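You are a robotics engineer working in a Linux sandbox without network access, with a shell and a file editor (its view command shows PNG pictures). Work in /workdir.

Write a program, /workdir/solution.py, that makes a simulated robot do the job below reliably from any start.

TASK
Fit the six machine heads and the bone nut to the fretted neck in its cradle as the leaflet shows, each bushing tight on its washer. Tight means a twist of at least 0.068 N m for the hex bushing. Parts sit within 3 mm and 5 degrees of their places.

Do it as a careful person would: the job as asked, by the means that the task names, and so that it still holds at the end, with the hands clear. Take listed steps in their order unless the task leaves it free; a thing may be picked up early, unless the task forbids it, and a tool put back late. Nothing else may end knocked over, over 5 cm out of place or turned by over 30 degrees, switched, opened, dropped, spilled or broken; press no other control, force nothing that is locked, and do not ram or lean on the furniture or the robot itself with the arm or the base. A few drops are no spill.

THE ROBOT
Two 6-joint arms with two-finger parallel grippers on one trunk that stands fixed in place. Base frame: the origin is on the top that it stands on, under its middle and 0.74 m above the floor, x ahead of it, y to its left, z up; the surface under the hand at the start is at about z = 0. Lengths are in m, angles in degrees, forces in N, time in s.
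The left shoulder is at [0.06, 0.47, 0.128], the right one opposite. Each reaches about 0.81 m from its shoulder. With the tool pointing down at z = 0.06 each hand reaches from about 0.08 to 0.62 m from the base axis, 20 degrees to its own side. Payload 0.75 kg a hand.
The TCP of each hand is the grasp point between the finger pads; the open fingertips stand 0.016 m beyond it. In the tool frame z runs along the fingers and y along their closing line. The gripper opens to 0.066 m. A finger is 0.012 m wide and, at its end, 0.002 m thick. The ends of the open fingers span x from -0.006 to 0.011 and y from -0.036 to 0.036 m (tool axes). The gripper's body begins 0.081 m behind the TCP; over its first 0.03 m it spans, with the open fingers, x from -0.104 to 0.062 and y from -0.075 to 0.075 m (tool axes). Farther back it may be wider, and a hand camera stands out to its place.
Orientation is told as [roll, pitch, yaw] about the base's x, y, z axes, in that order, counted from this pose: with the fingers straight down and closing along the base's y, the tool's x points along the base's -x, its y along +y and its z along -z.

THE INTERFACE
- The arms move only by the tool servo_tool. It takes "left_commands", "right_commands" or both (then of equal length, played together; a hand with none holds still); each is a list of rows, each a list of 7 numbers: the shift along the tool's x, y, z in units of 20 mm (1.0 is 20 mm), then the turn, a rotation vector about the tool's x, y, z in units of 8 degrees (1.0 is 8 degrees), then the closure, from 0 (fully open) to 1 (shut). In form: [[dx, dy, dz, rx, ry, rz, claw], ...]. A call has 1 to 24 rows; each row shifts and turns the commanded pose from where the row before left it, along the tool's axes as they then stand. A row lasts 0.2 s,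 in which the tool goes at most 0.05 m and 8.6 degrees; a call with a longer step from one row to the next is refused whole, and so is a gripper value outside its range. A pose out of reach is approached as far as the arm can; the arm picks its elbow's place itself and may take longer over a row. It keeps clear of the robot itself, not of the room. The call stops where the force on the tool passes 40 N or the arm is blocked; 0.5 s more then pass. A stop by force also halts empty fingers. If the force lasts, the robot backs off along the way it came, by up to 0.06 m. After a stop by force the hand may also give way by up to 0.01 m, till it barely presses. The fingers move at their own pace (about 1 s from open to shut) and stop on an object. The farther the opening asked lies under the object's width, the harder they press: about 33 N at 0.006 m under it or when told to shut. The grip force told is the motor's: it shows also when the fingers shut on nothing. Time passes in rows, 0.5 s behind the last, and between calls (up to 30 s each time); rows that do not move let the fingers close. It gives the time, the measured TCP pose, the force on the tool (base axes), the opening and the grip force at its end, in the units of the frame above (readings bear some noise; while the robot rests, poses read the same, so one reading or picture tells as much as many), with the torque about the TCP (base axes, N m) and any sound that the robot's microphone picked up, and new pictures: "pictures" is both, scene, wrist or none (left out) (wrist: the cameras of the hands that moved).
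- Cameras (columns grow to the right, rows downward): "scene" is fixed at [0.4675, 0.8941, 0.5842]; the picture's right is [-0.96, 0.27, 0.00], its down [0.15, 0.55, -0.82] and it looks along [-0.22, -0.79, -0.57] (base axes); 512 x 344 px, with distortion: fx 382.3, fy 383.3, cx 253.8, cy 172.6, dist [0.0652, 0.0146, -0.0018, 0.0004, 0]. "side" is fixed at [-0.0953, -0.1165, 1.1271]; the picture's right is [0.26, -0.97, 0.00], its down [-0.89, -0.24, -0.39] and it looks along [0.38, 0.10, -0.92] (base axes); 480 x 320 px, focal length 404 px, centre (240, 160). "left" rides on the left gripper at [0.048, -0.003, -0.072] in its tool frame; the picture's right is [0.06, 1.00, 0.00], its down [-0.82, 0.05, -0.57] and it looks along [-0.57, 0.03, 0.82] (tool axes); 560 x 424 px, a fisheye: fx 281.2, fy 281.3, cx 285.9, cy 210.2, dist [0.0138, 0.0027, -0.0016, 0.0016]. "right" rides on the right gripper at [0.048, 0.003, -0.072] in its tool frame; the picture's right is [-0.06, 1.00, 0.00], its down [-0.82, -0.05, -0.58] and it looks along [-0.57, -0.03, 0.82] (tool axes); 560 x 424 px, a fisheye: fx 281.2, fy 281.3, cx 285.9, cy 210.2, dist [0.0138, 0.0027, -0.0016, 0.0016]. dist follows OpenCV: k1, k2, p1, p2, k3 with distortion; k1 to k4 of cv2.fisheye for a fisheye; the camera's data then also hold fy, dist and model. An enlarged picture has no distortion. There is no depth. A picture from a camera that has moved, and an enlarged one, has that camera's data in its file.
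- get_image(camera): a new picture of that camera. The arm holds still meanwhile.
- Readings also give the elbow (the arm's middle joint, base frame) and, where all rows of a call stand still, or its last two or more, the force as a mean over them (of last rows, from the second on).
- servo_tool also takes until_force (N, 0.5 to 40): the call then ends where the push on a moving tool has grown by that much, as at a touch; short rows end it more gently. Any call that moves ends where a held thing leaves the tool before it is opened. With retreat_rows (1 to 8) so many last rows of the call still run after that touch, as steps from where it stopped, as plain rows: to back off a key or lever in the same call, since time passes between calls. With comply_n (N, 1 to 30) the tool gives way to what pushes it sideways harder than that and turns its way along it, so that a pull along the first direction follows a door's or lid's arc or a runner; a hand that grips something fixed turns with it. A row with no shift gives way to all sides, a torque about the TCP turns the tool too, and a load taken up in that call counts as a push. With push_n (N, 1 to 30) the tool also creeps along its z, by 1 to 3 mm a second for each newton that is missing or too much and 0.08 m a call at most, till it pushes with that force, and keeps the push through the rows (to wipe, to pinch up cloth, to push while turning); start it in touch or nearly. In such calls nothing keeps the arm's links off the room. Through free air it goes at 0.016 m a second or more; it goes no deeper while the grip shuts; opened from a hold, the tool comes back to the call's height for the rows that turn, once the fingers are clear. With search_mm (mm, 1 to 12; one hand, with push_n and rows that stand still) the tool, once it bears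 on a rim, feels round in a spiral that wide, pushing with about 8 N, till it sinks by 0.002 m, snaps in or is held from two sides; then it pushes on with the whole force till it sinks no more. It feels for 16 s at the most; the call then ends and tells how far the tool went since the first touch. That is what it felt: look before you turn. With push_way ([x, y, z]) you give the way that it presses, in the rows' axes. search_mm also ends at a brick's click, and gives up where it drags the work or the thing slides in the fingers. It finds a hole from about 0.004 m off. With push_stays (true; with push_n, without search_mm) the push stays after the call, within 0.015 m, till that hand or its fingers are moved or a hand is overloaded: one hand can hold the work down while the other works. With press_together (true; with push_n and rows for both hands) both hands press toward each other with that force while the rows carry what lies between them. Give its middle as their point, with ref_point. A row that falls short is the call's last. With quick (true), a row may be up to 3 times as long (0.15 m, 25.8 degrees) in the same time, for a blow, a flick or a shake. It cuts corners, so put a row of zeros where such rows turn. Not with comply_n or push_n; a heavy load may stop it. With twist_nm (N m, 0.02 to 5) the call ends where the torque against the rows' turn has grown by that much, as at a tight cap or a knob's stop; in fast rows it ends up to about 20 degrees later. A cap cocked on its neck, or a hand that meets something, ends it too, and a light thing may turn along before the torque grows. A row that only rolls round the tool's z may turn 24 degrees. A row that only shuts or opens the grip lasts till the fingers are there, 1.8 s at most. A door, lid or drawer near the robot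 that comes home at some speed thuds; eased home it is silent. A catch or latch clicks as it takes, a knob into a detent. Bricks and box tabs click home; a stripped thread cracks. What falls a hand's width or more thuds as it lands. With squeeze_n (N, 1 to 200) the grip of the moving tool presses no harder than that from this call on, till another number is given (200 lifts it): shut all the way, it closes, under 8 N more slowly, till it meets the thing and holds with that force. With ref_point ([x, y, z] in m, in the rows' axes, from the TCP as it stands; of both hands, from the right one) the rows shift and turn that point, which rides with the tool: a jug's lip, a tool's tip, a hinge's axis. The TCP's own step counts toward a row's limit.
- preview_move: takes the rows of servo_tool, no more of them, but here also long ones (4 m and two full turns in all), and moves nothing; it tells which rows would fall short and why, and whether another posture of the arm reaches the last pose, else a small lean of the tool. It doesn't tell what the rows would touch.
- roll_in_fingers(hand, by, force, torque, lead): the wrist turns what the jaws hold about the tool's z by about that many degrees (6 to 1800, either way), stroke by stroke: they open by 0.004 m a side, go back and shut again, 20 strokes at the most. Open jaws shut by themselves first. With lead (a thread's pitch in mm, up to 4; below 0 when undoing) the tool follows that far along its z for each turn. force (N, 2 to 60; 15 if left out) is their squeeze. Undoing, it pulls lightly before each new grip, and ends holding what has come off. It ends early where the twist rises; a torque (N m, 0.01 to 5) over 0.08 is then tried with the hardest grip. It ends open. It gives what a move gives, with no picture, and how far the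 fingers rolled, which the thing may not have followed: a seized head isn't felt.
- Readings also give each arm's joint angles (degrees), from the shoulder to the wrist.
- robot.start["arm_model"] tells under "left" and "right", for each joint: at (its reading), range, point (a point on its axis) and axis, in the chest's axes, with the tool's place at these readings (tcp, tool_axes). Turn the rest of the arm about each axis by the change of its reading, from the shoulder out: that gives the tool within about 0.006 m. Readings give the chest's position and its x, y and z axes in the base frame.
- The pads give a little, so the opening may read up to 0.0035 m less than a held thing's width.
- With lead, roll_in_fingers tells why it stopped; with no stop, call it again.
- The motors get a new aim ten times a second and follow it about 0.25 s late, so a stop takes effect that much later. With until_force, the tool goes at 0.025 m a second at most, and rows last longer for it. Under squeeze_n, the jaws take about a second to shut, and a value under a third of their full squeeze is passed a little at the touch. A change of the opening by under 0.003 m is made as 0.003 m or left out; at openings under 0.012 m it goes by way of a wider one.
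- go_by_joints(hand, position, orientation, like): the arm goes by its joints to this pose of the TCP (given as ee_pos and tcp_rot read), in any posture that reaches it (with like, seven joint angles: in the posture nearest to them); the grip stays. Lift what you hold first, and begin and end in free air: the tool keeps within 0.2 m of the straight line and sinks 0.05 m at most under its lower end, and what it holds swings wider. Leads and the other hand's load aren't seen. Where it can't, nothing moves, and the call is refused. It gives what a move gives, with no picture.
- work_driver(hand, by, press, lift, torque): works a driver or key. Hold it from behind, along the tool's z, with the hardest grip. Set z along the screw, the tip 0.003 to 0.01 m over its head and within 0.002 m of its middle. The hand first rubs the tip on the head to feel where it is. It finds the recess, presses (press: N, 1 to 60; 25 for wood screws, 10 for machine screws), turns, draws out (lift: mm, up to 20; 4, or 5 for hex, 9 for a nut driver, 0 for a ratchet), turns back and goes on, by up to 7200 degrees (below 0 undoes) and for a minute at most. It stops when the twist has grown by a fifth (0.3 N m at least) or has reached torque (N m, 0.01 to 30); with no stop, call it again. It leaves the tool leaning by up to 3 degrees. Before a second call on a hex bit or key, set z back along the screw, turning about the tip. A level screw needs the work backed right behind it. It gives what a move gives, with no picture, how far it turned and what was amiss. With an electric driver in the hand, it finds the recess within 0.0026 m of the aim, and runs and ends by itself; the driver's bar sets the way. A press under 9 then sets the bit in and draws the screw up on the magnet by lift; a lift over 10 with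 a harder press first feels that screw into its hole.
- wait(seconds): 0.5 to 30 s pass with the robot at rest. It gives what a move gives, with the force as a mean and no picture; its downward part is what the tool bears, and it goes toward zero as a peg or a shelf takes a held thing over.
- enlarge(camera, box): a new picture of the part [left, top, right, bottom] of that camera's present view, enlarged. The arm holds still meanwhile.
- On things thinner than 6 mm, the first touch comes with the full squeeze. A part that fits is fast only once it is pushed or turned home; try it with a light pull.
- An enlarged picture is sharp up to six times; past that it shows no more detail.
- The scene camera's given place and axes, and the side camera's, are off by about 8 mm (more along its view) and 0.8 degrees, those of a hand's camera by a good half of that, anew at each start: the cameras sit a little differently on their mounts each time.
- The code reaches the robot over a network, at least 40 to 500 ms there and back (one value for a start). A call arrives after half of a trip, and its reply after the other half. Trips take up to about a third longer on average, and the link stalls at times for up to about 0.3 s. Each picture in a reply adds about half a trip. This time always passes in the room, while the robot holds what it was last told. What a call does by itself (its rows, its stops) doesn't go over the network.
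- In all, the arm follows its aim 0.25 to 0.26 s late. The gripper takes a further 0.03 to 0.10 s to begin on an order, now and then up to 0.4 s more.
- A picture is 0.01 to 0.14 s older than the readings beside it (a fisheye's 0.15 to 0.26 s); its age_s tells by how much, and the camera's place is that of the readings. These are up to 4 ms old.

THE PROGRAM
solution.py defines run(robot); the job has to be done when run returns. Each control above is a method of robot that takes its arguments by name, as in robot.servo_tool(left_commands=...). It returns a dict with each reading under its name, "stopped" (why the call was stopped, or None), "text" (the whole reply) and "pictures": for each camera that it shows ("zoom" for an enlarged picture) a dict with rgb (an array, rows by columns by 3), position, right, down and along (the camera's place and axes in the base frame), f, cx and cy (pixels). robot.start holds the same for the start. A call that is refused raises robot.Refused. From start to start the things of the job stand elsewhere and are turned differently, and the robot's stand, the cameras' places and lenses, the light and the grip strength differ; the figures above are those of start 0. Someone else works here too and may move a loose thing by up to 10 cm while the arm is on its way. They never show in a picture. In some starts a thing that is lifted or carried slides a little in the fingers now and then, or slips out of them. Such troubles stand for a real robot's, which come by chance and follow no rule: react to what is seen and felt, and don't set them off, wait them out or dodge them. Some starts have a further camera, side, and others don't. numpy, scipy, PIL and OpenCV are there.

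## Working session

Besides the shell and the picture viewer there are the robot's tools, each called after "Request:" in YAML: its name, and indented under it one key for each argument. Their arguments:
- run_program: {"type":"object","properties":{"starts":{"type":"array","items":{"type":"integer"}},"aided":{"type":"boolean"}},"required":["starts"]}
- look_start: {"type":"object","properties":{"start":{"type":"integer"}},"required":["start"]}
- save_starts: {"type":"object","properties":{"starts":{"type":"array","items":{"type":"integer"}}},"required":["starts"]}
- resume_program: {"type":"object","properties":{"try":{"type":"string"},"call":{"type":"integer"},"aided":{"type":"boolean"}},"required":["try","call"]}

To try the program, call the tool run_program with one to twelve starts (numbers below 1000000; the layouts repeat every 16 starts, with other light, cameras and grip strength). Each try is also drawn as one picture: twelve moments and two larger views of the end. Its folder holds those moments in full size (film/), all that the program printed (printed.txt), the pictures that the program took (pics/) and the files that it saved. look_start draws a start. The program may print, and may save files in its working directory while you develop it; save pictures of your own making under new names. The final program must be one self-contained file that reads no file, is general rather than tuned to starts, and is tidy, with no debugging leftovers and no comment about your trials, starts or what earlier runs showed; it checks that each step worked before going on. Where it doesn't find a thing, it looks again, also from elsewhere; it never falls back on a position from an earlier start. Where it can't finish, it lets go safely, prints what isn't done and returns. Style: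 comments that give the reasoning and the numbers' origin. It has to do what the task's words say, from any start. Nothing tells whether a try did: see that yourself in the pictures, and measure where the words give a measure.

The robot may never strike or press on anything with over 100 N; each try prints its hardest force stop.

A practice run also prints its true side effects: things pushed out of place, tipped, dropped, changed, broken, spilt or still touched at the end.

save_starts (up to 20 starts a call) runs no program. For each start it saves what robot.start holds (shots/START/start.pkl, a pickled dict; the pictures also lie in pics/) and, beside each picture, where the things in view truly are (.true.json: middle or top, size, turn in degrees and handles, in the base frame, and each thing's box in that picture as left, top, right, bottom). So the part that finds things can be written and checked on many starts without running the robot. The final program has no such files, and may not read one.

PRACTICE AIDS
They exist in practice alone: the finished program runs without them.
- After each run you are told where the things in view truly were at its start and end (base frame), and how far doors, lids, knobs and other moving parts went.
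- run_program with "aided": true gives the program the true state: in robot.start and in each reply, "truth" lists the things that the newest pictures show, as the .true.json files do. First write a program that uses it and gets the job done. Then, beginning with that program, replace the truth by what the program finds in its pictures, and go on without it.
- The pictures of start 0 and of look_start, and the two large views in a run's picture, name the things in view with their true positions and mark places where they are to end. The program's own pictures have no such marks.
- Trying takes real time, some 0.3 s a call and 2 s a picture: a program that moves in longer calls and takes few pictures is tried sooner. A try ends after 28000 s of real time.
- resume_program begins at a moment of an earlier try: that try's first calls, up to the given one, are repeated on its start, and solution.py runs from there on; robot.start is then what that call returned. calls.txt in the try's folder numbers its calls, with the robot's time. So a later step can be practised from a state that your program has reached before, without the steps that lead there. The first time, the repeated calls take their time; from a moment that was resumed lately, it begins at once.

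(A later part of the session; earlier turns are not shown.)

```bash
cd /workdir && cat dev/e_calib.py dev/f_find.py dev/g_bench.py
```

```text
# ---------------------------------------------------------------- finding the cameras' and the joints' errors

def find_eye(arm):
    """The camera sits some mm off its told place; the open fingers in its picture tell where it is."""
    for hunt in (9, 14):
        arm.set_opening(OPEN)
        view = arm.look(apply(arm.tool, [PAD, 0, TIP - 5]), 52)
        view.frame = arm.eye
        fingers = fit([view], finger_shape(arm.opening), pose(), (5, 5, 5, 0.6, 0.6, 0.6), hunt=hunt, reach=4)
        if fingers.share > 0.75:
            arm.eye = arm.first_eye = inverse(fingers.frame) @ arm.eye
            return
        arm.follow([shifted(arm.tool, [-20, 0, 20])])
    raise Failed("the %s camera does not show the fingers" % arm.side)


def find_offsets(arms, sightings):
    """Sets the joint offsets and camera mounts that make all sightings of the nest agree, and returns the nest's pose.

    A sighting is an arm, its joints as read and the nest's pose in its camera's frame. The nest is level, 27 mm high.
    """
    tips = pose([0, 0, TIP])

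    def unpack(values):
        nest, own = pose([*values[:2], NEST_TOP], turn(Z, values[2])), dict(zip(arms, values[3:].reshape(-1, 12)))
        eyes = {arm: tips @ pose(own[arm][6:9], turn(np.radians(own[arm][9:]))) @ inverse(tips) @ arm.first_eye for arm in arms}
        return nest, {arm: own[arm][:6] for arm in arms}, eyes

    def misses(values):
        nest, offsets, eyes = unpack(values)
        seen = [arm.forward(joints + offsets[arm]) @ eyes[arm] @ sighted for arm, joints, sighted in sightings]
        apart = [np.r_[(frame[:3, 3] - nest[:3, 3]) / 0.5, turn_vector(frame[:3, :3] @ nest[:3, :3].T) / np.radians(0.2)]
                 for frame in seen]
        # The offsets come to about 3 degrees; the fingers gave the camera's place to 0.3 mm and 0.3 degrees.
        return np.concatenate(apart + [values[3:] / np.tile(np.repeat([3, 0.3], 6), len(arms))])

    arm, joints, sighted = sightings[0]
    first = arm.forward(joints) @ arm.first_eye @ sighted
    values = least_squares(misses, np.r_[first[:2, 3], heading(first[:3, 0]), np.zeros(12 * len(arms))]).x
    nest, offsets, eyes = unpack(least_squares(misses, values, loss="soft_l1", f_scale=2).x)
    for arm in arms:
        arm.offsets, arm.eye = offsets[arm], eyes[arm]
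    return nest


# ---------------------------------------------------------------- finding things on the table

CELL = 2.0
CORNER = np.array([-120.0, -680.0])
GRID = np.stack(np.meshgrid(np.arange(CORNER[0], 880, CELL), np.arange(CORNER[1], 720, CELL)), axis=-1)

# Hues are brightness, warmth and greenness in log colours, counted from the bare table; these are as the cameras show them.
HUE_MIX = np.array([[1 / 3, 1, -0.5], [1 / 3, 0, 1], [1 / 3, -1, -0.5]], np.float32)
BARE, MAPLE, ROSEWOOD, WALNUT = (0, 0, 0), (0.33, 0.3, 0.04), (-0.55, 0.44, -0.1), (-0.3, 0.53, -0.03)
GREEN, STEEL = (-0.25, -0.19, 0.26), (0.3, 0.1, 0)

# The large things as seen from above: outlines and their hues, painted in this order.
PAINTS = {
    "nest": [(oblong(62, 100, 0, 0), BARE), (oblong(52, 93, 0, 0, (0, -7)), MAPLE), (oblong(39, 66, 0, 0), GREEN)],
    "neck": [(oblong(48, 125, 0, 0, (0, -30)), BARE), (ends_of(HEADSTOCK, 0), MAPLE), (oblong(21, 33, 0, 0, (0, -122)), ROSEWOOD)],
    "strip": [(oblong(50, 117, 0, 0), BARE), (oblong(38, 105, 0, 0), WALNUT)] + [(circle(7, 0, peg), STEEL) for peg in PEGS],
}


def on_table(places, height):
    return np.concatenate([places, np.full(places.shape[:-1] + (1,), float(height))], axis=-1)


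def hues(view):
    """A whole picture's hues, and where it shows something other than the black robot."""
    tones = view.tones(0.7) @ HUE_MIX
    pixels = view.project(on_table(GRID[280:600:4, 90:400:4], 0).reshape(-1, 3))  # x 60 to 680, y -120 to 520
    seen = sample(tones, pixels[view.holds(pixels)][None])[0]
    seen = seen[seen[:, 0] > np.percentile(seen[:, 0], 90) - 0.9]
    apart = (seen[:, None] - seen[None, ::20]) * [0.4, 1, 1]
    alike = np.linalg.norm(apart, axis=2) < 0.1
    tones = tones - np.median(seen[alike[:, np.argmax(alike.sum(0))]], axis=0)  # the commonest tone is the table's
    black = (tones[..., 0] < -0.45) & (tones[..., 1] < 0.25) & (tones[..., 2] < 0.08)
    black = cv2.morphologyEx(black.astype(np.uint8), cv2.MORPH_OPEN, np.ones((7, 7)))
    return tones, cv2.dilate(black, np.ones((9, 9))) == 0


class Overview:
    """The table from above in cells of 4 mm, each from the nearest picture that shows it."""

    def __init__(self, views):
        self.points = on_table(GRID[::2, ::2], 10)
        self.hues = np.zeros(self.points.shape, np.float32)
        nearest = np.full(self.points.shape[:2], 600.0)
        for view in views:
            tones, clear = hues(view)
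            pixels, distance = view.project(self.points), np.linalg.norm(self.points - view.frame[:3, 3], axis=2)
            better = view.holds(pixels, 3) & (sample(clear.astype(np.float32), pixels) > 0.99) & (distance < nearest)
            self.hues[better], nearest[better] = sample(tones, pixels)[better], distance[better]
        self.power = np.sum(self.hues ** 2, axis=2) + np.float32(0.1) * (nearest == 600)  # unseen is not the same as bare

    def match(self, paint, yaws):
        """The correlation of a painted pattern where it fits best, and its pose there."""
        half = int(np.linalg.norm(paint[0][0], axis=1).max() / (2 * CELL)) + 1
        best = (-1.0, None)
        for yaw in yaws:
            pattern = np.zeros((2 * half + 1, 2 * half + 1, 4), np.float32)
            for outline, hue in paint:
                corners = ((outline @ turn(Z, yaw).T)[:, :2] / (2 * CELL) + half) * 16
                cv2.fillPoly(pattern, [corners.astype(np.int32)], (*hue, 1), shift=4)
            alike = sum(cv2.filter2D(self.hues[..., k], -1, pattern[..., k]) for k in range(3))
            own = np.sum(pattern[..., :3] ** 2)
            score = alike / np.sqrt(own * np.maximum(cv2.filter2D(self.power, -1, pattern[..., 3]), 0.3 * own))
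            cell = np.unravel_index(np.argmax(score), score.shape)
            if score[cell] > best[0]:
                best = score[cell], pose(self.points[cell] * [1, 1, 0], turn(Z, yaw))
        return best

    def paper_corner(self, relief):
        """The near left corner of the wide white area that is none of the known things; the wall lies farther back."""
        white = (self.hues[..., 0] > 0.17) & (self.hues[..., 1] < 0.25) & (relief.under(self.points) == 0)
        wide = cv2.morphologyEx(white.astype(np.uint8), cv2.MORPH_OPEN, np.ones((5, 9))) > 0
        wide &= self.points[..., 0] > self.points[relief.under(self.points) > 0][:, 0].mean()
        points = self.points[wide]
        return (1.0, pose(points[np.argmax(points @ [-5, 1, 0])] * [1, 1, 0])) if len(points) else (0.0, pose())


MARK_HEIGHT = 6.0  # a resting part shows its colour about this far over what it rests on


def spots(view, ground, near=None):
    """The small white and brass spots: their colours and places, the largest first.

    A spot needs bare table about it, unless it lies within 120 mm of the place near which something has fallen.
    """
    tones, clear = hues(view)
    bare = (np.abs(tones - [-0.05, 0, 0]) < [0.25, 0.1, 0.07]).all(2).astype(np.float32)
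    excess = tones - (cv2.medianBlur(np.clip(128 + 100 * tones, 0, 255).astype(np.uint8), 41) - 128.0) / 100
    white = ((excess[..., 0] > 0.11) | (excess[..., 1] < -0.15) & (tones[..., 0] > 0.2)) & (tones[..., 1] < 0.27)
    brass = (excess[..., 1] > 0.3) & (tones[..., 2] > 0.08)
    found = []
    for colour, marked, least in (("white", white, 60), ("brass", brass, 35)):
        marked = cv2.morphologyEx((marked & clear).astype(np.uint8), cv2.MORPH_OPEN, np.ones((3, 3)))
        _, _, stats, middles = cv2.connectedComponentsWithStats(marked)
        for count, pixel in zip(stats[1:, cv2.CC_STAT_AREA], middles[1:]):
            line = np.array([view.on_level(pixel, height + MARK_HEIGHT) for height in range(70, -1, -1)])
            point = line[np.argmax(line[:, 2] - MARK_HEIGHT < ground.under(line) + 0.5)]
            distance = np.linalg.norm(point - view.frame[:3, 3])
            area = count * (distance / view.focal[0]) ** 2
            if least < area < 900 and distance < 480 and view.holds(pixel, 12):
                ring = view.project(circle(16 if colour == "white" else 11, point[2], point))[None]
                likely = sample(bare, ring).mean() > 0.55 or near is not None and np.linalg.norm((point - near)[:2]) < 120
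                if likely and sample(clear.astype(np.float32), ring).min() > 0.5:
                    found.append((area, colour, point))
    return [spot[1:] for spot in sorted(found, key=lambda spot: -spot[0])]


class Grip:
    """A way to take a part: hold is the tool's pose in the part's frame, with the spot bite mm up the pads."""

    def __init__(self, spot, closing, approach, bite, width, cost):
        axes = np.array([np.cross(closing, approach), closing, approach]).T
        self.hold = pose(spot - axes @ [PAD, 0, TIP - bite], axes)
        self.spot, self.gape, self.cost = np.array(spot, float), width + 8, cost


def rests_on(faces, balance, margin):
    """The poses of a convex body on those faces that lie under its centre of mass with a margin, the lowest first."""
    rests = {}
    for *normal, offset in faces:
        height = -(np.dot(normal, balance) + offset)
        level = Rotation.align_vectors([-Z], [normal])[0].as_matrix()
        foot = circle(margin * height, 0.001 - height, sides=8) @ level + balance
        if (foot @ faces[:, :3].T + faces[:, 3]).max() < 0:
            rests.setdefault((round(height, 1), round(normal[2], 1)), pose([0, 0, -offset], level))  # like faces count once
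    return [rests[key] for key in sorted(rests)]


class Kind:
    """A kind of small part. Its mark is the point that shows as a spot of its colour."""

    def __init__(self, name, count, shape, colour, mark, balance, grips):
        self.name, self.count, self.shape, self.colour, self.grips = name, count, shape, colour, grips
        self.mark = np.array(mark, float)
        self.radius = np.linalg.norm(shape.corners() - self.mark, axis=1).max()
        hull = ConvexHull(np.vstack([shape.corners()] + [ring for s in shape.solids for ring in (s.low, s.high)]))
        self.hull = hull.points[hull.vertices]
        # It is only put down in a firm rest, but may be found in any; the centre of mass is only estimated.
        self.rests, self.any_rests = rests_on(hull.equations, balance, 0.13), rests_on(hull.equations, balance, 0.03)


def around(step):
    return [turn(Z, angle)[:, 0] for angle in range(0, 360, step)]


def low_grips(rest, spot, closing, width, cost):
    """Leaning grips on a part in one of its rests, each raised till the fingertips' lower corner clears the table by 1.3 mm."""
    for lean in (0, 20, 30, 37, 42, 47, 52, -20, -30, -37, -42, -47, -52):
        point = apply(rest, spot)
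        point[2] = max(point[2], 1.3 + 5 * abs(np.sin(np.radians(lean))) + 3 * np.cos(np.radians(lean)))
        yield Grip(apply(inverse(rest), point), closing @ rest[:3, :3], turn(closing, lean) @ -Z @ rest[:3, :3], 3, width, cost + abs(lean) / 60)


# A head is taken by its post, which leaves the housing free for the pocket; it tips easily, so the fingers come wide open.
HEAD = Kind("machine head", 6, head_shape(), "white", (30, -4, 7), (6, -0.8, 7.8), [
    Grip((0, 0, 27), closing, turn(closing, lean) @ -Z, 8, 18, abs(lean) / 30 + 0.5 * max(0, -closing[1]))
    for closing in around(15) for lean in (0, -15, 15, -30, 30, -42, 42, -52, 52, -70, 70, -90, 90)])
# One that has fallen over is turned up in a leaning grip from the post's end.
HEAD.grips += [grip for rest in HEAD.any_rests[1:] for side in (-1, 1)
               for grip in low_grips(rest, (0, 0, 20), side * unit(np.cross(Z, rest[:3, 2])), 18, 2) if grip.hold[2, 2] < -0.1]
# A bushing is taken by its hex, as deep as the table lets the fingertips go.
BUSHING = Kind("bushing", 6, bushing_shape(), "brass", (0, 0, -1), (0, 0, -0.4), [
    Grip((0, 0, 2.25), closing, turn(closing, lean) @ -Z, bite, 11, (3 - bite) / 2 + (lean < 0))
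    for closing in around(30) for lean in (0, 20, 35, 42, 50, 70, 85, 100, 115, 135, 180, -20, -35, -42, -50, -70, -85, -100, -115, -135)
    for bite in (3, 2, 1)])
# Where it lies too far out for that, it is first brought closer in a grip from end to end or askew.
BUSHING.grips += [grip for closing in around(10) for along in [abs(closing @ BUSHING.rests[0][:3, 2])] if along > 0.15
                  for grip in low_grips(BUSHING.rests[0], (0, 0, 0.5 - 2 * along), closing, 13.5, 2.5 + 4 * along * (1 - along))]
# One that stands on its hex is laid down by its thread.
BUSHING.grips += [Grip((0, 0, -6.3), closing, turn(closing, lean) @ Z, 3, 11, 3) for closing in around(30) for lean in (-54, -46, 46, 54)]
# The nut is taken by its faces, above the 4 mm that sink into the slot; one that has fallen over is turned up by its ends.
NUT = Kind("nut", 1, nut_shape(), "white", (0, 0, 7), (0, 0, 4.9), [
    Grip((0, 0, 8.5), side * Y, turn(Y, lean) @ -Z, 2.3 - abs(lean) / 12, 5, abs(lean) / 20) for side in (-1, 1) for lean in range(-30, 31, 10)])
NUT.grips += [grip for rest in NUT.rests for angle, width in ((0, 42), (90, 10), (180, 42), (270, 10))
              for grip in low_grips(rest, (0, 0, 5), turn(Z, angle) @ rest[:3, 0], width, 2)]
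WASHER = Kind("washer", 6, washer_shape(), "white", (0, 0, 1), (0, 0, 0.7), [
    Grip((0, 0, 0.5), closing, turn(closing, lean) @ -Z, 2.5, 15, abs(lean) / 15) for closing in around(15) for lean in (0, -12, 12, -24, 24)])
RESTING = (4, 4, 2, 1.5, 1.5, 8)  # how far the guess of a resting part's pose may be off


def identify(view, kind, point, screens):
    """The best fit of a part that rests on a level surface with its mark at a point, or on the line of sight to that."""
    pixel, tries = view.project(point), []
    for rest in kind.any_rests:
        for yaw in np.arange(0, 360, 8):
            frame = pose(Z * (point[2] - MARK_HEIGHT), turn(Z, yaw)) @ rest
            mark = apply(frame, kind.mark)
            frame = shifted(frame, view.on_level(pixel, mark[2]) - mark)
            trace = Trace(view, kind.shape, frame, screens)
            if len(trace.points) > 15:
                shift, score = trace.best_shift(3.5 * trace.scale, 5)
                tries.append((score * len(trace.points) ** 0.3, shifted(frame, view.on_level(pixel + shift, mark[2]) - view.on_level(pixel, mark[2]))))
    fits = [fit([view], kind.shape, frame, RESTING, [screens], reach=2) for _, frame in sorted(tries, key=lambda t: -t[0])[:5]]
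    return max(fits, key=lambda found: found.support, default=Fit(pose()))


# ---------------------------------------------------------------- what stands where

class Part:
    def __init__(self, kind, frame):
        self.kind, self.frame, self.fitted = kind, frame, False

    def solids(self):
        return [solid.moved(self.frame) for solid in self.kind.shape.bodies()]


def cradle_solids():
    """Board, nest, middle rest and heel block, from the middle of the nest's top."""
    return [box(52, (-573, 87), (-27, -13)), box(39, (-66, 66), (-13, 0)), box(42, (-256, -228), (-13, 18)),
            box(46, (-542, -513), (-13, 18))]


def neck_solids():
    rows = [(neck_half_width(y), y) for y in (HEEL, -84)]
    return [Solid(ends_of(HEADSTOCK[2:], 0), ends_of(HEADSTOCK[2:], HEADSTOCK_TOP)), box(35, (-84, -60), (0, HEADSTOCK_TOP)),
            Solid(ends_of(rows, 0), ends_of(rows, FRETBOARD_TOP))]


def strip_solids():
    return strip_shape().solids + [Solid(circle(radius, 0, peg + [x, 0, 0], 8), circle(radius, 22.5, peg + [x, 0, 0], 8))
                                   for peg in PEGS for x, radius in ((0, 4), (40, 4))]


def leaflet_solids():
    """The easel: its sheet leans back to a ridge, and its prop comes down 190 mm behind the sheet's foot."""
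    return [Solid(*([[-4, y, 0], [145, y, 270], [192, y, 0]] for y in (-426, 2)))]


def column(radius, height, at):
    return Solid(circle(radius, 0, at, 12), circle(radius, height, at, 12))


# The robot's camera mast, and the two arms' feet with their turrets.
ROBOT_SOLIDS = [column(68, 900, (0, 0))] + [column(radius, height, (60, y)) for y in (-470, 470) for radius, height in ((105, 22), (62, 170))]


class Relief:
    """The height of the highest thing over each cell. A pose that is free here can be reached straight from above."""

    def __init__(self, solids, margin=2.0):
        self.heights = np.zeros(GRID.shape[:2])
        for solid in solids:
            corners = (np.vstack([solid.low, solid.high])[:, :2] - CORNER) / CELL
            low, high = np.maximum(corners.min(0) - 3, 0).astype(int), np.maximum(corners.max(0) + 4, 0).astype(int)
            patch = np.s_[low[1]:high[1], low[0]:high[0]]
            sideways, up = solid.normals[:, :2], solid.normals[:, 2]
            room = solid.limits + margin * np.linalg.norm(sideways, axis=1) - GRID[patch] @ sideways.T
            level = room / np.where(np.abs(up) < 1e-6, 1e-6, up)
            top = np.minimum(level[..., up > -1e-6].min(-1), max(solid.low[:, 2].max(), solid.high[:, 2].max()))
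            inside = top > level[..., up <= -1e-6].max(-1, initial=-1)
            self.heights[patch] = np.maximum(self.heights[patch], np.where(inside, top, 0))

    def under(self, points):
        cells = np.clip(np.rint((points[..., :2] - CORNER) / CELL).astype(int), 0, np.array(GRID.shape[1::-1]) - 1)
        return self.heights[cells[..., 1], cells[..., 0]]

    def room(self, points):
        return np.min(points[..., 2] - self.under(points))


class Bench:
    """The poses of the large things, and the small parts that have been found."""

    SHAPES = {"nest": nest_shape(), "neck": neck_shape() + fretboard_shape(-102, -330), "strip": strip_shape(),
              "leaflet": leaflet_shape(), "wall": Shape().draw([[0, 0, 0], [0, 330, 0]])}
    SOLIDS = {"nest": cradle_solids(), "neck": neck_solids(), "strip": strip_solids(), "leaflet": leaflet_solids(),
              "wall": [box(150, (-900, 900), (0, 900)).moved(pose([147, 0, 0]))]}

    def __init__(self):
        self.frames, self.parts = {}, []

    def solids(self, without=()):
        large = [solid.moved(frame) for name, frame in self.frames.items() if name not in without for solid in self.SOLIDS[name]]
        return large + [solid for part in self.parts if part not in without for solid in part.solids()]

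    def screens(self, point, radius, without=()):
        """What may hide the ball about a point; it is shrunk a little, since things touch."""
        return [solid.shrunk(0.8) for solid in self.solids(without) if solid.clearance(point) < radius + 40]

    def lacks(self, kind):
        return kind.count - sum(part.kind is kind for part in self.parts)

    def find_large(self, views, screens, names):
        """Finds large things by their colours and then by their edges, and tells whether all were found."""
        overview, found = Overview(views), 0
        for name in names:
            if name == "leaflet":
                score, frame = overview.paper_corner(Relief(self.solids(), margin=6))
            else:
                score, frame = overview.match(PAINTS[name], range(-20, 21, 4) if name == "nest" else range(0, 360, 4))
            # The leaflet's print blurs its corner and has lines like its left edge, so the outermost good fit is taken.
            shifts = [Y * y for y in range(-24, 130, 12)] if name == "leaflet" else [Z * NEST_TOP * (name == "nest")]
            fits = [fit(views, self.SHAPES[name], shifted(frame, shift), (8, 8, 1, 0.3, 0.3, 4), screens, reach=10) for shift in shifts]
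            edges = max(fits, key=lambda one: one.share + one.frame[1, 3] / 1500)
            note("large", name, score, edges.share, edges.frame[:3, 3], heading(edges.frame[:3, 0]), sorted({(round(f.frame[1, 3]), round(float(f.share), 2)) for f in fits}))
            if score > 0.35 and edges.share > 0.75:
                self.frames[name], found = edges.frame, found + 1
        return found == len(names)

    def find_wall(self, views, screens):
        """The wall stands behind the easel's prop; where its foot doesn't show, it is taken to touch the prop."""
        nearest = apply(self.frames["leaflet"], [[192, 0, 0], [192, -424, 0]])[:, 0].max()
        fits = [fit(views, self.SHAPES["wall"], pose([nearest + x, 150, 0]), (15, 0.1, 0.1, 0.1, 0.1, 1.5), screens, reach=8)
                for x in range(0, 80, 12)]
        self.frames["wall"] = next((f.frame for f in fits if f.share > 0.5), pose([nearest, 0, 0]))

    def find_parts(self, arm, view, kinds, near):
        """Takes a close look at each spot of the picture that no known thing explains."""
        eye = view.frame[:3, 3]
        for colour, point in spots(view, Relief(self.solids([*self.parts, "leaflet", "wall"]), margin=0), near):
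            wanted = [kind for kind in kinds if kind.colour == colour and self.lacks(kind)]
            if not wanted or any(solid.hides(point[None], eye, grow=3)[0] for solid in self.solids()):
                continue
            close = arm.look(point, max(kind.radius for kind in wanted) + 10)
            screens = arm.screens() + self.screens(point, 20)
            found, kind = max(((identify(close, kind, point, screens), kind) for kind in wanted), key=lambda pair: pair[0].share)
            note("spot", colour, point, kind.name, found.share, found.count, found.frame[:3, 3], found.frame[2, 2], view=close, items=[(kind.shape, found.frame)])
            twice = any(np.linalg.norm(part.frame[:2, 3] - found.frame[:2, 3]) < 9 for part in self.parts)
            if found.share > (0.76 if kind is HEAD else 0.85) and not twice:  # a plain shape fits other things more easily
                self.parts.insert(0, Part(kind, found.frame))  # a part that has fallen may lie in the others' way, so it goes first
```

```bash
cd /workdir && cat dev/h_plan.py dev/i_hands.py
```

```text
# ---------------------------------------------------------------- choosing grips and ways

HOVER = 25.0  # the hand stops this far over its goal to look
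DROP = 4.0  # a part may be let go this far over the table
PARKED = {"left": pose((330, 470, 230), tool_axes(0)), "right": pose((330, -470, 230), tool_axes(0))}


class Planner:
    """Rates poses of the hands among the things of the bench, leaving out those that are being handled."""

    def __init__(self, bench, arms, without=()):
        self.arms = arms
        solids = ROBOT_SOLIDS + bench.solids(without)
        self.tight, self.wide = Relief(solids, 2.0), Relief(solids, 7.0)

    def cost(self, arm, tool, opening):
        """0 for an easy pose, more near the joints' ends and near things, infinite for one that cannot be had."""
        if tool[2, 2] > -0.55 or abs(tool[2, 1]) > 0.36:  # leaning by over 56 degrees, or by 21 toward a finger
            return np.inf
        joints = arm.joints_for(tool)
        spare = np.minimum(joints - LOWEST, HIGHEST - joints)
        points = apply(tool, hand_points(round(opening)))
        if spare.min() < 0 or self.tight.room(points) < 0.8 or not arm.reaches(shifted(tool, Z * HOVER)):
            return np.inf
        strain = 2 * np.sum(np.maximum(1 - spare / [10, 10, 30, 50, 25, 25], 0))
        return strain + (self.wide.room(points) < 0.8) + 4 * abs(tool[2, 1]) + 0.5 * (arm.side == "right")

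    def costs(self, kind, frame, wanted=None):
        """The cost of each arm with each grip on a part in this pose; where wanted is given, only of those finite in it."""
        costs = np.zeros((2, len(kind.grips))) if wanted is None else np.where(np.isfinite(wanted), 0, np.inf)
        for arm, k in np.argwhere(costs == 0):
            costs[arm, k] = self.cost(self.arms[arm], frame @ kind.grips[k].hold, kind.grips[k].gape) + kind.grips[k].cost / 2
        return costs

    def free_places(self):
        """Bare places with room to put a part down and take it anew: the roomiest for either arm, and one between them."""
        room = cv2.distanceTransform((self.tight.heights == 0).astype(np.uint8), cv2.DIST_L2, 3) * CELL
        places = []
        for middle in ((330, 330), (250, 200), (170, -100)):
            score = np.minimum(room, 75) - 0.2 * np.linalg.norm(GRID - middle, axis=2)
            places.append(on_table(GRID[np.unravel_index(np.argmax(score), score.shape)], 0))
        return places

    def stops(self, kind):
        return [pose(place, turn(Z, yaw)) @ rest for place in self.free_places() for rest in kind.rests for yaw in range(0, 360, 30)]

    def rest(self, arm, kind, grip):
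        """A pose on the table in which the arm can let go of a part."""
        cost, stop = min(((self.cost(arm, shifted(stop @ grip.hold, Z * DROP), grip.gape), stop) for stop in self.stops(kind)), key=lambda pair: pair[0])
        if not np.isfinite(cost):
            raise Failed("there is no place to put a %s down" % kind.name)
        return stop

    def move(self, part, goals):
        """The arm and the grip for a part's next move, and a free place on its way unless it can go straight to a goal; or None."""
        kind, lowest = part.kind, apply(part.frame, part.kind.hull)[:, 2].min()
        here = self.costs(kind, shifted(part.frame, -Z * lowest * (lowest < 4)))  # what is seen that near the table lies on it
        there = np.min([self.costs(kind, goal, here) for goal in goals], axis=0)
        best = ((here + there).min(), *np.unravel_index(np.argmin(here + there), here.shape), None)
        if best[0] > 4:
            there = np.min([self.costs(kind, goal) for goal in goals], axis=0)
            for stop in self.stops(kind):
                first = here + self.costs(kind, shifted(stop, Z * DROP), here)
                if 2.5 + first.min() < best[0]:
                    total = 2.5 + first.min() + min((there + self.costs(kind, stop, there)).min(), 20 - 5 * stop[2, 2])
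                    best = min(best, (total, *np.unravel_index(np.argmin(first), first.shape), stop), key=lambda option: option[0])
        if not np.isfinite(best[0]):
            return None
        note("plan", kind.name, part.frame[:3, 3], "cost", best[0], "direct" if best[3] is None else "via", self.arms[best[1]].side, "grip", best[2])
        return self.arms[best[1]], kind.grips[best[2]], best[3]

    def way(self, arm, goal, points):
        """Poses that take the hand, given by its points, up, across over all things, and down to the goal."""
        def raised(tool, level):
            tool = shifted(tool, Z * max(0, level - apply(tool, points)[:, 2].min()))
            inward = unit((arm.shoulder - tool[:3, 3]) * [1, 1, 0])
            return next((near for near in (shifted(tool, inward * d) for d in range(0, 200, 10)) if arm.reaches(near)), tool)

        def free(tools, relief):
            joints = [arm.angles(tool) for tool in tools]
            path = np.vstack([np.linspace(a, b, 2 + int(np.abs(a - b).max() / 1.5)) for a, b in zip(joints, joints[1:])])
            return all(relief.room(apply(arm.forward(q), points)) > 10 for q in path)

        if gap(arm.tool, goal)[0] < 60 and free([arm.tool, goal], self.wide):
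            return [goal]
        for relief, level in itertools.product((self.wide, self.tight), (55, 75, 95, 130, 180)):
            for middle in ([], [pose(arm.shoulder * [1, 0.5, 0] + [270, 0, level + 60], tool_axes(0))]):
                across = [raised(arm.tool, level), *middle, raised(shifted(goal, Z * 10), level)]
                if free(across, relief):
                    return across[:1] + across + [goal]  # a row's pause keeps the lagging arm from cutting the corner
        raise Mishap("there is no free way for the %s hand" % arm.side)


# ---------------------------------------------------------------- looking, taking and putting

# Where the left hand stands to see the table, as x, y, yaw and lean; the later ones look behind what hid something.
LOOKOUTS = [(400, 120, 0, -5), (180, 60, -30, -10), (230, 330, -20, -10), (400, 400, 0, -10), (540, 380, 0, -5),
            (440, 160, -70, 0), (520, 250, -20, 5), (300, 520, 20, -10), (250, 150, -90, -10), (330, 250, 30, -10), (500, 520, 0, 0),
            (170, 260, -110, -10), (290, 420, 170, 0)]
# The looks at the nest that tell an arm's errors: distance, yaw from the way that the arm points, lean, angle off the fingers.
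NEST_LOOKS = [(200, 0, 0, 15), (200, 0, 25, 30), (200, -70, 0, 15), (200, -90, 25, 30), (330, 0, 0, 50), (200, 55, 25, 30),
              (200, 120, 0, 15), (200, 0, -30, 28)]
LOOSE = (HEAD, BUSHING, NUT)


class Hands:
    def __init__(self, robot):
        self.robot, self.bench = robot, Bench()
        self.left, self.right = self.arms = [Arm(robot, side) for side in ("left", "right")]
        self.left.other, self.right.other = self.right, self.left
        self.held = self.holder = self.origin = None  # the part in a hand, that hand's arm, and where the part lay
        self.grip = self.hold = None  # how it was taken, and the tool's pose in its frame
        self.last_seen = None  # where a part was last lost from sight

    def planner(self, *without):
        return Planner(self.bench, self.arms, (self.held, *without))

    def travel(self, arm, goal, opening=None, without=(), alone=True):
        """Takes a hand, with what it holds, over everything to a pose; the other arm first gets out of the way."""
        if alone and gap(arm.other.tool, PARKED[arm.other.side])[0] > 30:
            self.travel(arm.other, PARKED[arm.other.side], alone=False)
        points = hand_points(round(max(arm.opening, opening or 0)))
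        if self.holder is arm:
            points = np.vstack([points, apply(inverse(self.hold), self.held.kind.hull)])
        way = self.planner(*without).way(arm, goal, points)
        if opening is not None:
            arm.claw = 1 - min(opening, OPEN) / OPEN
        self.check(arm, arm.follow(way, rest=1))

    def holds(self, arm):
        """Whether a part is between the fingers; those that miss a washer shut on its peg, of 11 mm at most."""
        return arm.opening > (11.5 if self.held.kind is WASHER else 1.5)

    def check(self, arm, stop=None):
        if self.holder is arm:
            self.held.frame = arm.tool @ inverse(self.hold)
            if not self.holds(arm):
                raise Mishap("the %s slipped from the fingers" % self.held.kind.name)
        if stop:
            raise Mishap("a move was stopped: %s" % stop)

    def free_looks(self, arm, tools):
        relief = self.planner().wide
        return [tool for tool in tools if arm.reaches(tool) and relief.room(apply(tool, hand_points(OPEN))) > 30]

    def look_across(self, point, yaws):
        """Takes the left camera to where it sees a point from 45 degrees above, toward the first heading that it can."""
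        tools = self.free_looks(self.left, [self.left.viewpoint(point, 170, yaw, 25, 20) for yaw in yaws])
        if not tools:
            raise Mishap("the left hand finds no place to look from")
        self.travel(self.left, tools[0], OPEN)
        return self.left

    def lookouts(self, near=None):
        """Takes the left hand from lookout to lookout, and gives all pictures so far with what screens them."""
        views, screens, arm = [], [], self.left
        tools = [pose((x, y, 230), tool_axes(yaw, lean)) for x, y, yaw, lean in LOOKOUTS]
        if near is not None:
            close = [arm.viewpoint(near * [1, 1, 0], 270, heading(near - arm.shoulder) + yaw, 5, 25) for yaw in (0, 75, -75)]
            tools = self.free_looks(arm, close) + sorted(tools, key=lambda tool: np.linalg.norm(tool[:2, 3] - near[:2]))
        for tool in tools:
            self.travel(arm, tool, OPEN)
            views.append(arm.look())
            screens.append(arm.screens())
            note("lookout", view=views[-1])
            yield views, screens

    def find_large(self, names, least, near=None):
        for views, screens in self.lookouts(near):
            if len(views) >= least and self.bench.find_large(views, screens, names):
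                return views, screens
        raise Failed("not in sight: " + " or ".join(names))

    def find_parts(self, kinds, near=None):
        for views, _ in self.lookouts(near):
            self.bench.find_parts(self.left, views[-1], kinds, near)
            if not any(map(self.bench.lacks, kinds)):
                return

    def find_washers(self):
        """Finds the strip anew, and looks which of its pegs carry a washer; both its ways round look much the same."""
        bench = self.bench
        bench.parts = [part for part in bench.parts if part.kind is not WASHER or part.fitted]
        self.find_large(["strip"], 3, bench.frames["strip"][:3, 3])
        middle = bench.frames["strip"][:3, 3]
        self.travel(self.left, self.left.viewpoint(middle, 240, heading(middle - self.left.shoulder), 10, 25))
        frames = [bench.frames["strip"] @ pose(peg * [side, 1, 1]) for side in (1, -1) for peg in PEGS]
        fits = [self.see(self.left, WASHER.shape, frame, RESTING, frame[:3, 3], 14, hunt=4) for frame in frames]
        fits = sorted(fits, key=lambda found: -found.share)[:bench.lacks(WASHER)]
        bench.parts += [Part(WASHER, found.frame) for found in fits if found.share > 0.76]

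    def calibrate(self):
        for arm in self.arms:
            find_eye(arm)
        # Till the arm's errors are known its pictures disagree, so each is searched by itself.
        if not any(self.bench.find_large(views[-1:], screens[-1:], ["nest"]) for views, screens in self.lookouts()):
            raise Failed("the nest is not in sight")
        sightings, frames, shape = [], self.bench.frames, Bench.SHAPES["nest"]
        for arm in self.arms:
            for distance, yaw, lean, off in NEST_LOOKS:
                middle = frames["nest"][:3, 3]
                bearing = heading(middle - arm.shoulder)
                tool = arm.viewpoint(middle, distance, bearing + yaw, lean, off)
                # A look that is out of reach is swung about the nest, toward the shoulder.
                swung = [pose(middle, turn(turn(Z, bearing) @ Y, -angle)) @ pose(-middle) @ tool for angle in (0, 10, 20, 30)]
                for tool in self.free_looks(arm, swung)[:1]:
                    self.travel(arm, tool)
                    view, screens = arm.look(middle, 80), [arm.screens()]
                    found = fit([view], shape, frames["nest"], (10, 10, 10, 4, 4, 4), screens, hunt=30, reach=4)
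                    found = fit([view], shape, found.frame, (10, 10, 10, 3, 3, 3), screens)
                    note("nest", arm.side, found.share, found.frame[:3, 3] - middle, gap(found.frame, frames["nest"])[1], view=view, items=[(shape, found.frame)])
                    if found.share > 0.72:
                        sightings.append((arm, arm.joints, inverse(view.frame) @ found.frame))
                        frames["nest"] = find_offsets(self.arms, sightings)
            note("offsets", arm.offsets)
            if sum(sighting[0] is arm for sighting in sightings) < 3:
                raise Failed("the %s camera does not show the nest" % arm.side)

    def see(self, arm, shape, guess, slack, point, radius, without=(), hunt=8.0, others=()):
        """Fits a shape to an enlarged picture of the ball about a point; the fingers and other things screen it."""
        view, screens = arm.look(point, radius), arm.screens() + self.bench.screens(point, radius, without)
        found = best_fit(view, shape, guess, slack, screens, hunt, others)
        note("see", found.share, found.count, "moved", apply(found.frame, apply(inverse(guess), point)) - point, np.degrees(turn_vector(found.frame[:3, :3] @ guess[:3, :3].T)), view=view, items=[(shape, found.frame)], screens=screens)
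        return found

    def see_part(self, arm, part, slack, hunt, others=()):
        """Sets a part's pose from a close look, and tells whether it was seen about where it was thought to be."""
        middle = part.kind.hull.min(0) / 2 + part.kind.hull.max(0) / 2
        radius = np.linalg.norm(part.kind.hull - middle, axis=1).max() + hunt / 2 + 1
        found = self.see(arm, part.kind.shape, part.frame, slack, apply(part.frame, middle), radius, [part], hunt, others)
        if found.share > 0.68:
            part.frame = found.frame
        return found.share > 0.68

    def swung(self, axis, angles):
        """The poses of the held part, had it swung either way about an axis of the tool through the pads."""
        spot = apply(inverse(self.hold), self.grip.spot)
        return [self.holder.tool @ pose(spot, turn(axis, sign * angle)) @ pose(-spot) @ inverse(self.hold)
                for angle in angles for sign in (-1, 1)]

    def see_held(self, arm):
        """Sets how the part lies in the fingers, and tells whether it showed; it may have slid, swung or rolled there."""
        others = self.swung(Y, (15, 35, 60)) + self.swung(Z, (25, 45)) + [self.held.frame @ pose(rotation=turn(Z, 30))]
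        seen = self.see_part(arm, self.held, (2, 2, 2, 6, 6, 6), 5, others)
        self.hold = inverse(self.held.frame) @ arm.tool
        note("in hand", seen, (self.hold @ inverse(self.grip.hold))[:3, 3], np.degrees(turn_vector(self.grip.hold[:3, :3].T @ self.hold[:3, :3])))
        return seen

    def descend(self, arm, tool, point, wide=0.6, high=0.6, over=0.0):
        """Lowers the hand to a pose, with a point of it (in the tool's frame) that close to its place, or over mm short of it.

        The last mm are gone in steps that each mend the side error, so that the shoulder need not turn back.
        """
        goal = apply(tool, point)
        start = min(7.0, (apply(arm.tool, point) - goal)[2] - 3)
        self.check(arm, arm.follow([between(arm.tool, arm.over(tool, point, start), part) for part in (0.4, 0.8, 1)], step=12))
        trail = []
        for height in np.arange(start - 2.5, over + 0.5, -2.5):
            trail.append(apply(arm.tool, point) - goal)
            self.check(arm, arm.settle(point, goal + Z * height, wide, 1.0, tries=1))
        trail.append(apply(arm.tool, point) - goal)
        self.check(arm, arm.settle(point, goal, wide, high, over))
        note("descend", *[t.round(1) for t in trail], "->", apply(arm.tool, point) - goal, gap(arm.tool, tool)[1])

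    def sink(self, arm, point, goal, depth):
        """Lowers a point of the hand past a rim to its goal depth mm under that, and tells how far under the rim it got.

        Till it is past the rim only the shoulder moves, which keeps the aim best.
        """
        lead, height, trail = 0.0, (apply(arm.tool, point) - goal)[2], []
        for _ in range(14):
            if height < 0.8 or lead > STALL:
                break
            step, before = min(3.0, height + 0.5), height
            self.check(arm, arm.nudge(arm.steer(point, goal + Z * (height - step), np.inf if height > depth - 1.5 else 1.0)[0]))
            height = (apply(arm.tool, point) - goal)[2]
            lead = max(0.0, lead + step - before + height) * (height < depth + 1.2)
            trail.append(np.r_[apply(arm.tool, point) - goal, lead].round(1))
        note("sink", depth, *trail)
        return depth - height

    def rise(self, arm, height=HOVER):
        self.check(arm, arm.follow([shifted(arm.tool, Z * height * part) for part in (0.15, 0.4, 0.7, 1)]))

    def close_on(self, arm, part, grip):
        self.descend(arm, part.frame @ grip.hold, apply(inverse(grip.hold), grip.spot))
        self.held, self.holder, self.origin, self.grip, self.hold = part, arm, part.frame, grip, inverse(part.frame) @ arm.tool
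        self.hold = self.hold @ pose(Y * apply(inverse(self.hold), grip.spot)[1])  # the closing fingers centre it
        arm.set_opening(0)
        note("gripped", arm.opening, arm.reply[arm.side + "_gripper_force"])
        if not self.holds(arm):
            self.release(arm)
            raise Mishap("the fingers missed the %s" % part.kind.name)

    def take(self, arm, part, grip):
        self.travel(arm, arm.over(part.frame @ grip.hold, apply(inverse(grip.hold), grip.spot), HOVER), grip.gape, [part])
        before = part.frame
        if not self.see_part(arm, part, RESTING, 8):
            self.lose(part)
            raise Mishap("a %s is no longer where it was" % part.kind.name)
        if gap(before, part.frame)[0] > 7 or gap(before, part.frame)[1] > 12:
            raise Mishap("a %s has been moved" % part.kind.name)
        self.close_on(arm, part, grip)
        self.rise(arm)
        self.see_held(arm)

    def release(self, arm):
        self.held = self.holder = None
        arm.set_opening(self.grip.gape)
        self.rise(arm)

    def lose(self, part):
        self.bench.parts = [other for other in self.bench.parts if other is not part]
        self.last_seen = part.frame[:3, 3]

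    def set_down(self, stop):
        """Puts the held part down in a resting pose; if it has swung in the fingers, it tips back by itself."""
        arm, part, tool = self.holder, self.held, stop @ self.grip.hold
        lowest = min(apply(tool @ inverse(self.hold), part.kind.hull)[:, 2].min(), apply(tool, hand_points(0))[:, 2].min())
        tool = shifted(tool, Z * (apply(stop, part.kind.hull)[:, 2].min() + 0.5 - lowest))
        point = apply(inverse(self.hold), self.grip.spot)
        self.travel(arm, arm.over(tool, point, HOVER))
        self.descend(arm, tool, point, 2, 0.8)
        self.release(arm)
        part.frame = shifted(stop, (part.frame[:3, 3] - stop[:3, 3]) * [1, 1, 0])

    def put_aside(self):
        """Frees the hand: a small part goes to a bare place on the table, a washer or the neck back to where it lay."""
        self.set_down(self.planner().rest(self.holder, self.held.kind, self.grip) if self.held.kind in LOOSE else self.origin)

    def recover(self):
        """After a mishap: gets the hands off the work, and forgets the place of a part that has fallen."""
        for arm in self.arms:
            if arm.tool[2, 3] < 110:
                arm.follow([shifted(arm.tool, Z * height) for height in (4, 10, 18, 25)])
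        if self.held and not self.holds(self.holder):
            note("LOST", self.held.kind.name, self.held.frame[:3, 3], view=self.holder.look())
            self.lose(self.held)
            self.held = self.holder = None

    def fitness(self, goals):
        """The cost of putting the held part on each goal as it now lies in the fingers; the last 2 mm it may slide."""
        spot, planner = apply(inverse(self.hold), self.grip.spot), self.planner()
        on_pads = abs(spot[0] - PAD) < 4.5 and spot[2] < TIP + 0.7
        return [planner.cost(self.holder, shifted(goal @ self.hold, Z * 2), self.grip.gape) if on_pads else np.inf for goal in goals]

    def bring(self, part, goals):
        """Takes a part in a grip that suits one of the goals, if need be after putting it down elsewhere."""
        for _ in range(5):
            stop = None
            if not self.held:
                move = self.planner(part).move(part, goals)
                if move is None:
                    self.bench.parts.sort(key=lambda other: other is part)  # it may come free when the others are gone
                    break
                arm, grip, stop = move
                self.take(arm, part, grip)
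            costs = self.fitness(goals)
            if min(costs) < (np.inf if stop is None else 3):
                return goals[np.argmin(costs)]
            self.put_aside() if stop is None else self.set_down(stop)
        raise Mishap("no grip on a %s suits its place" % part.kind.name)
```

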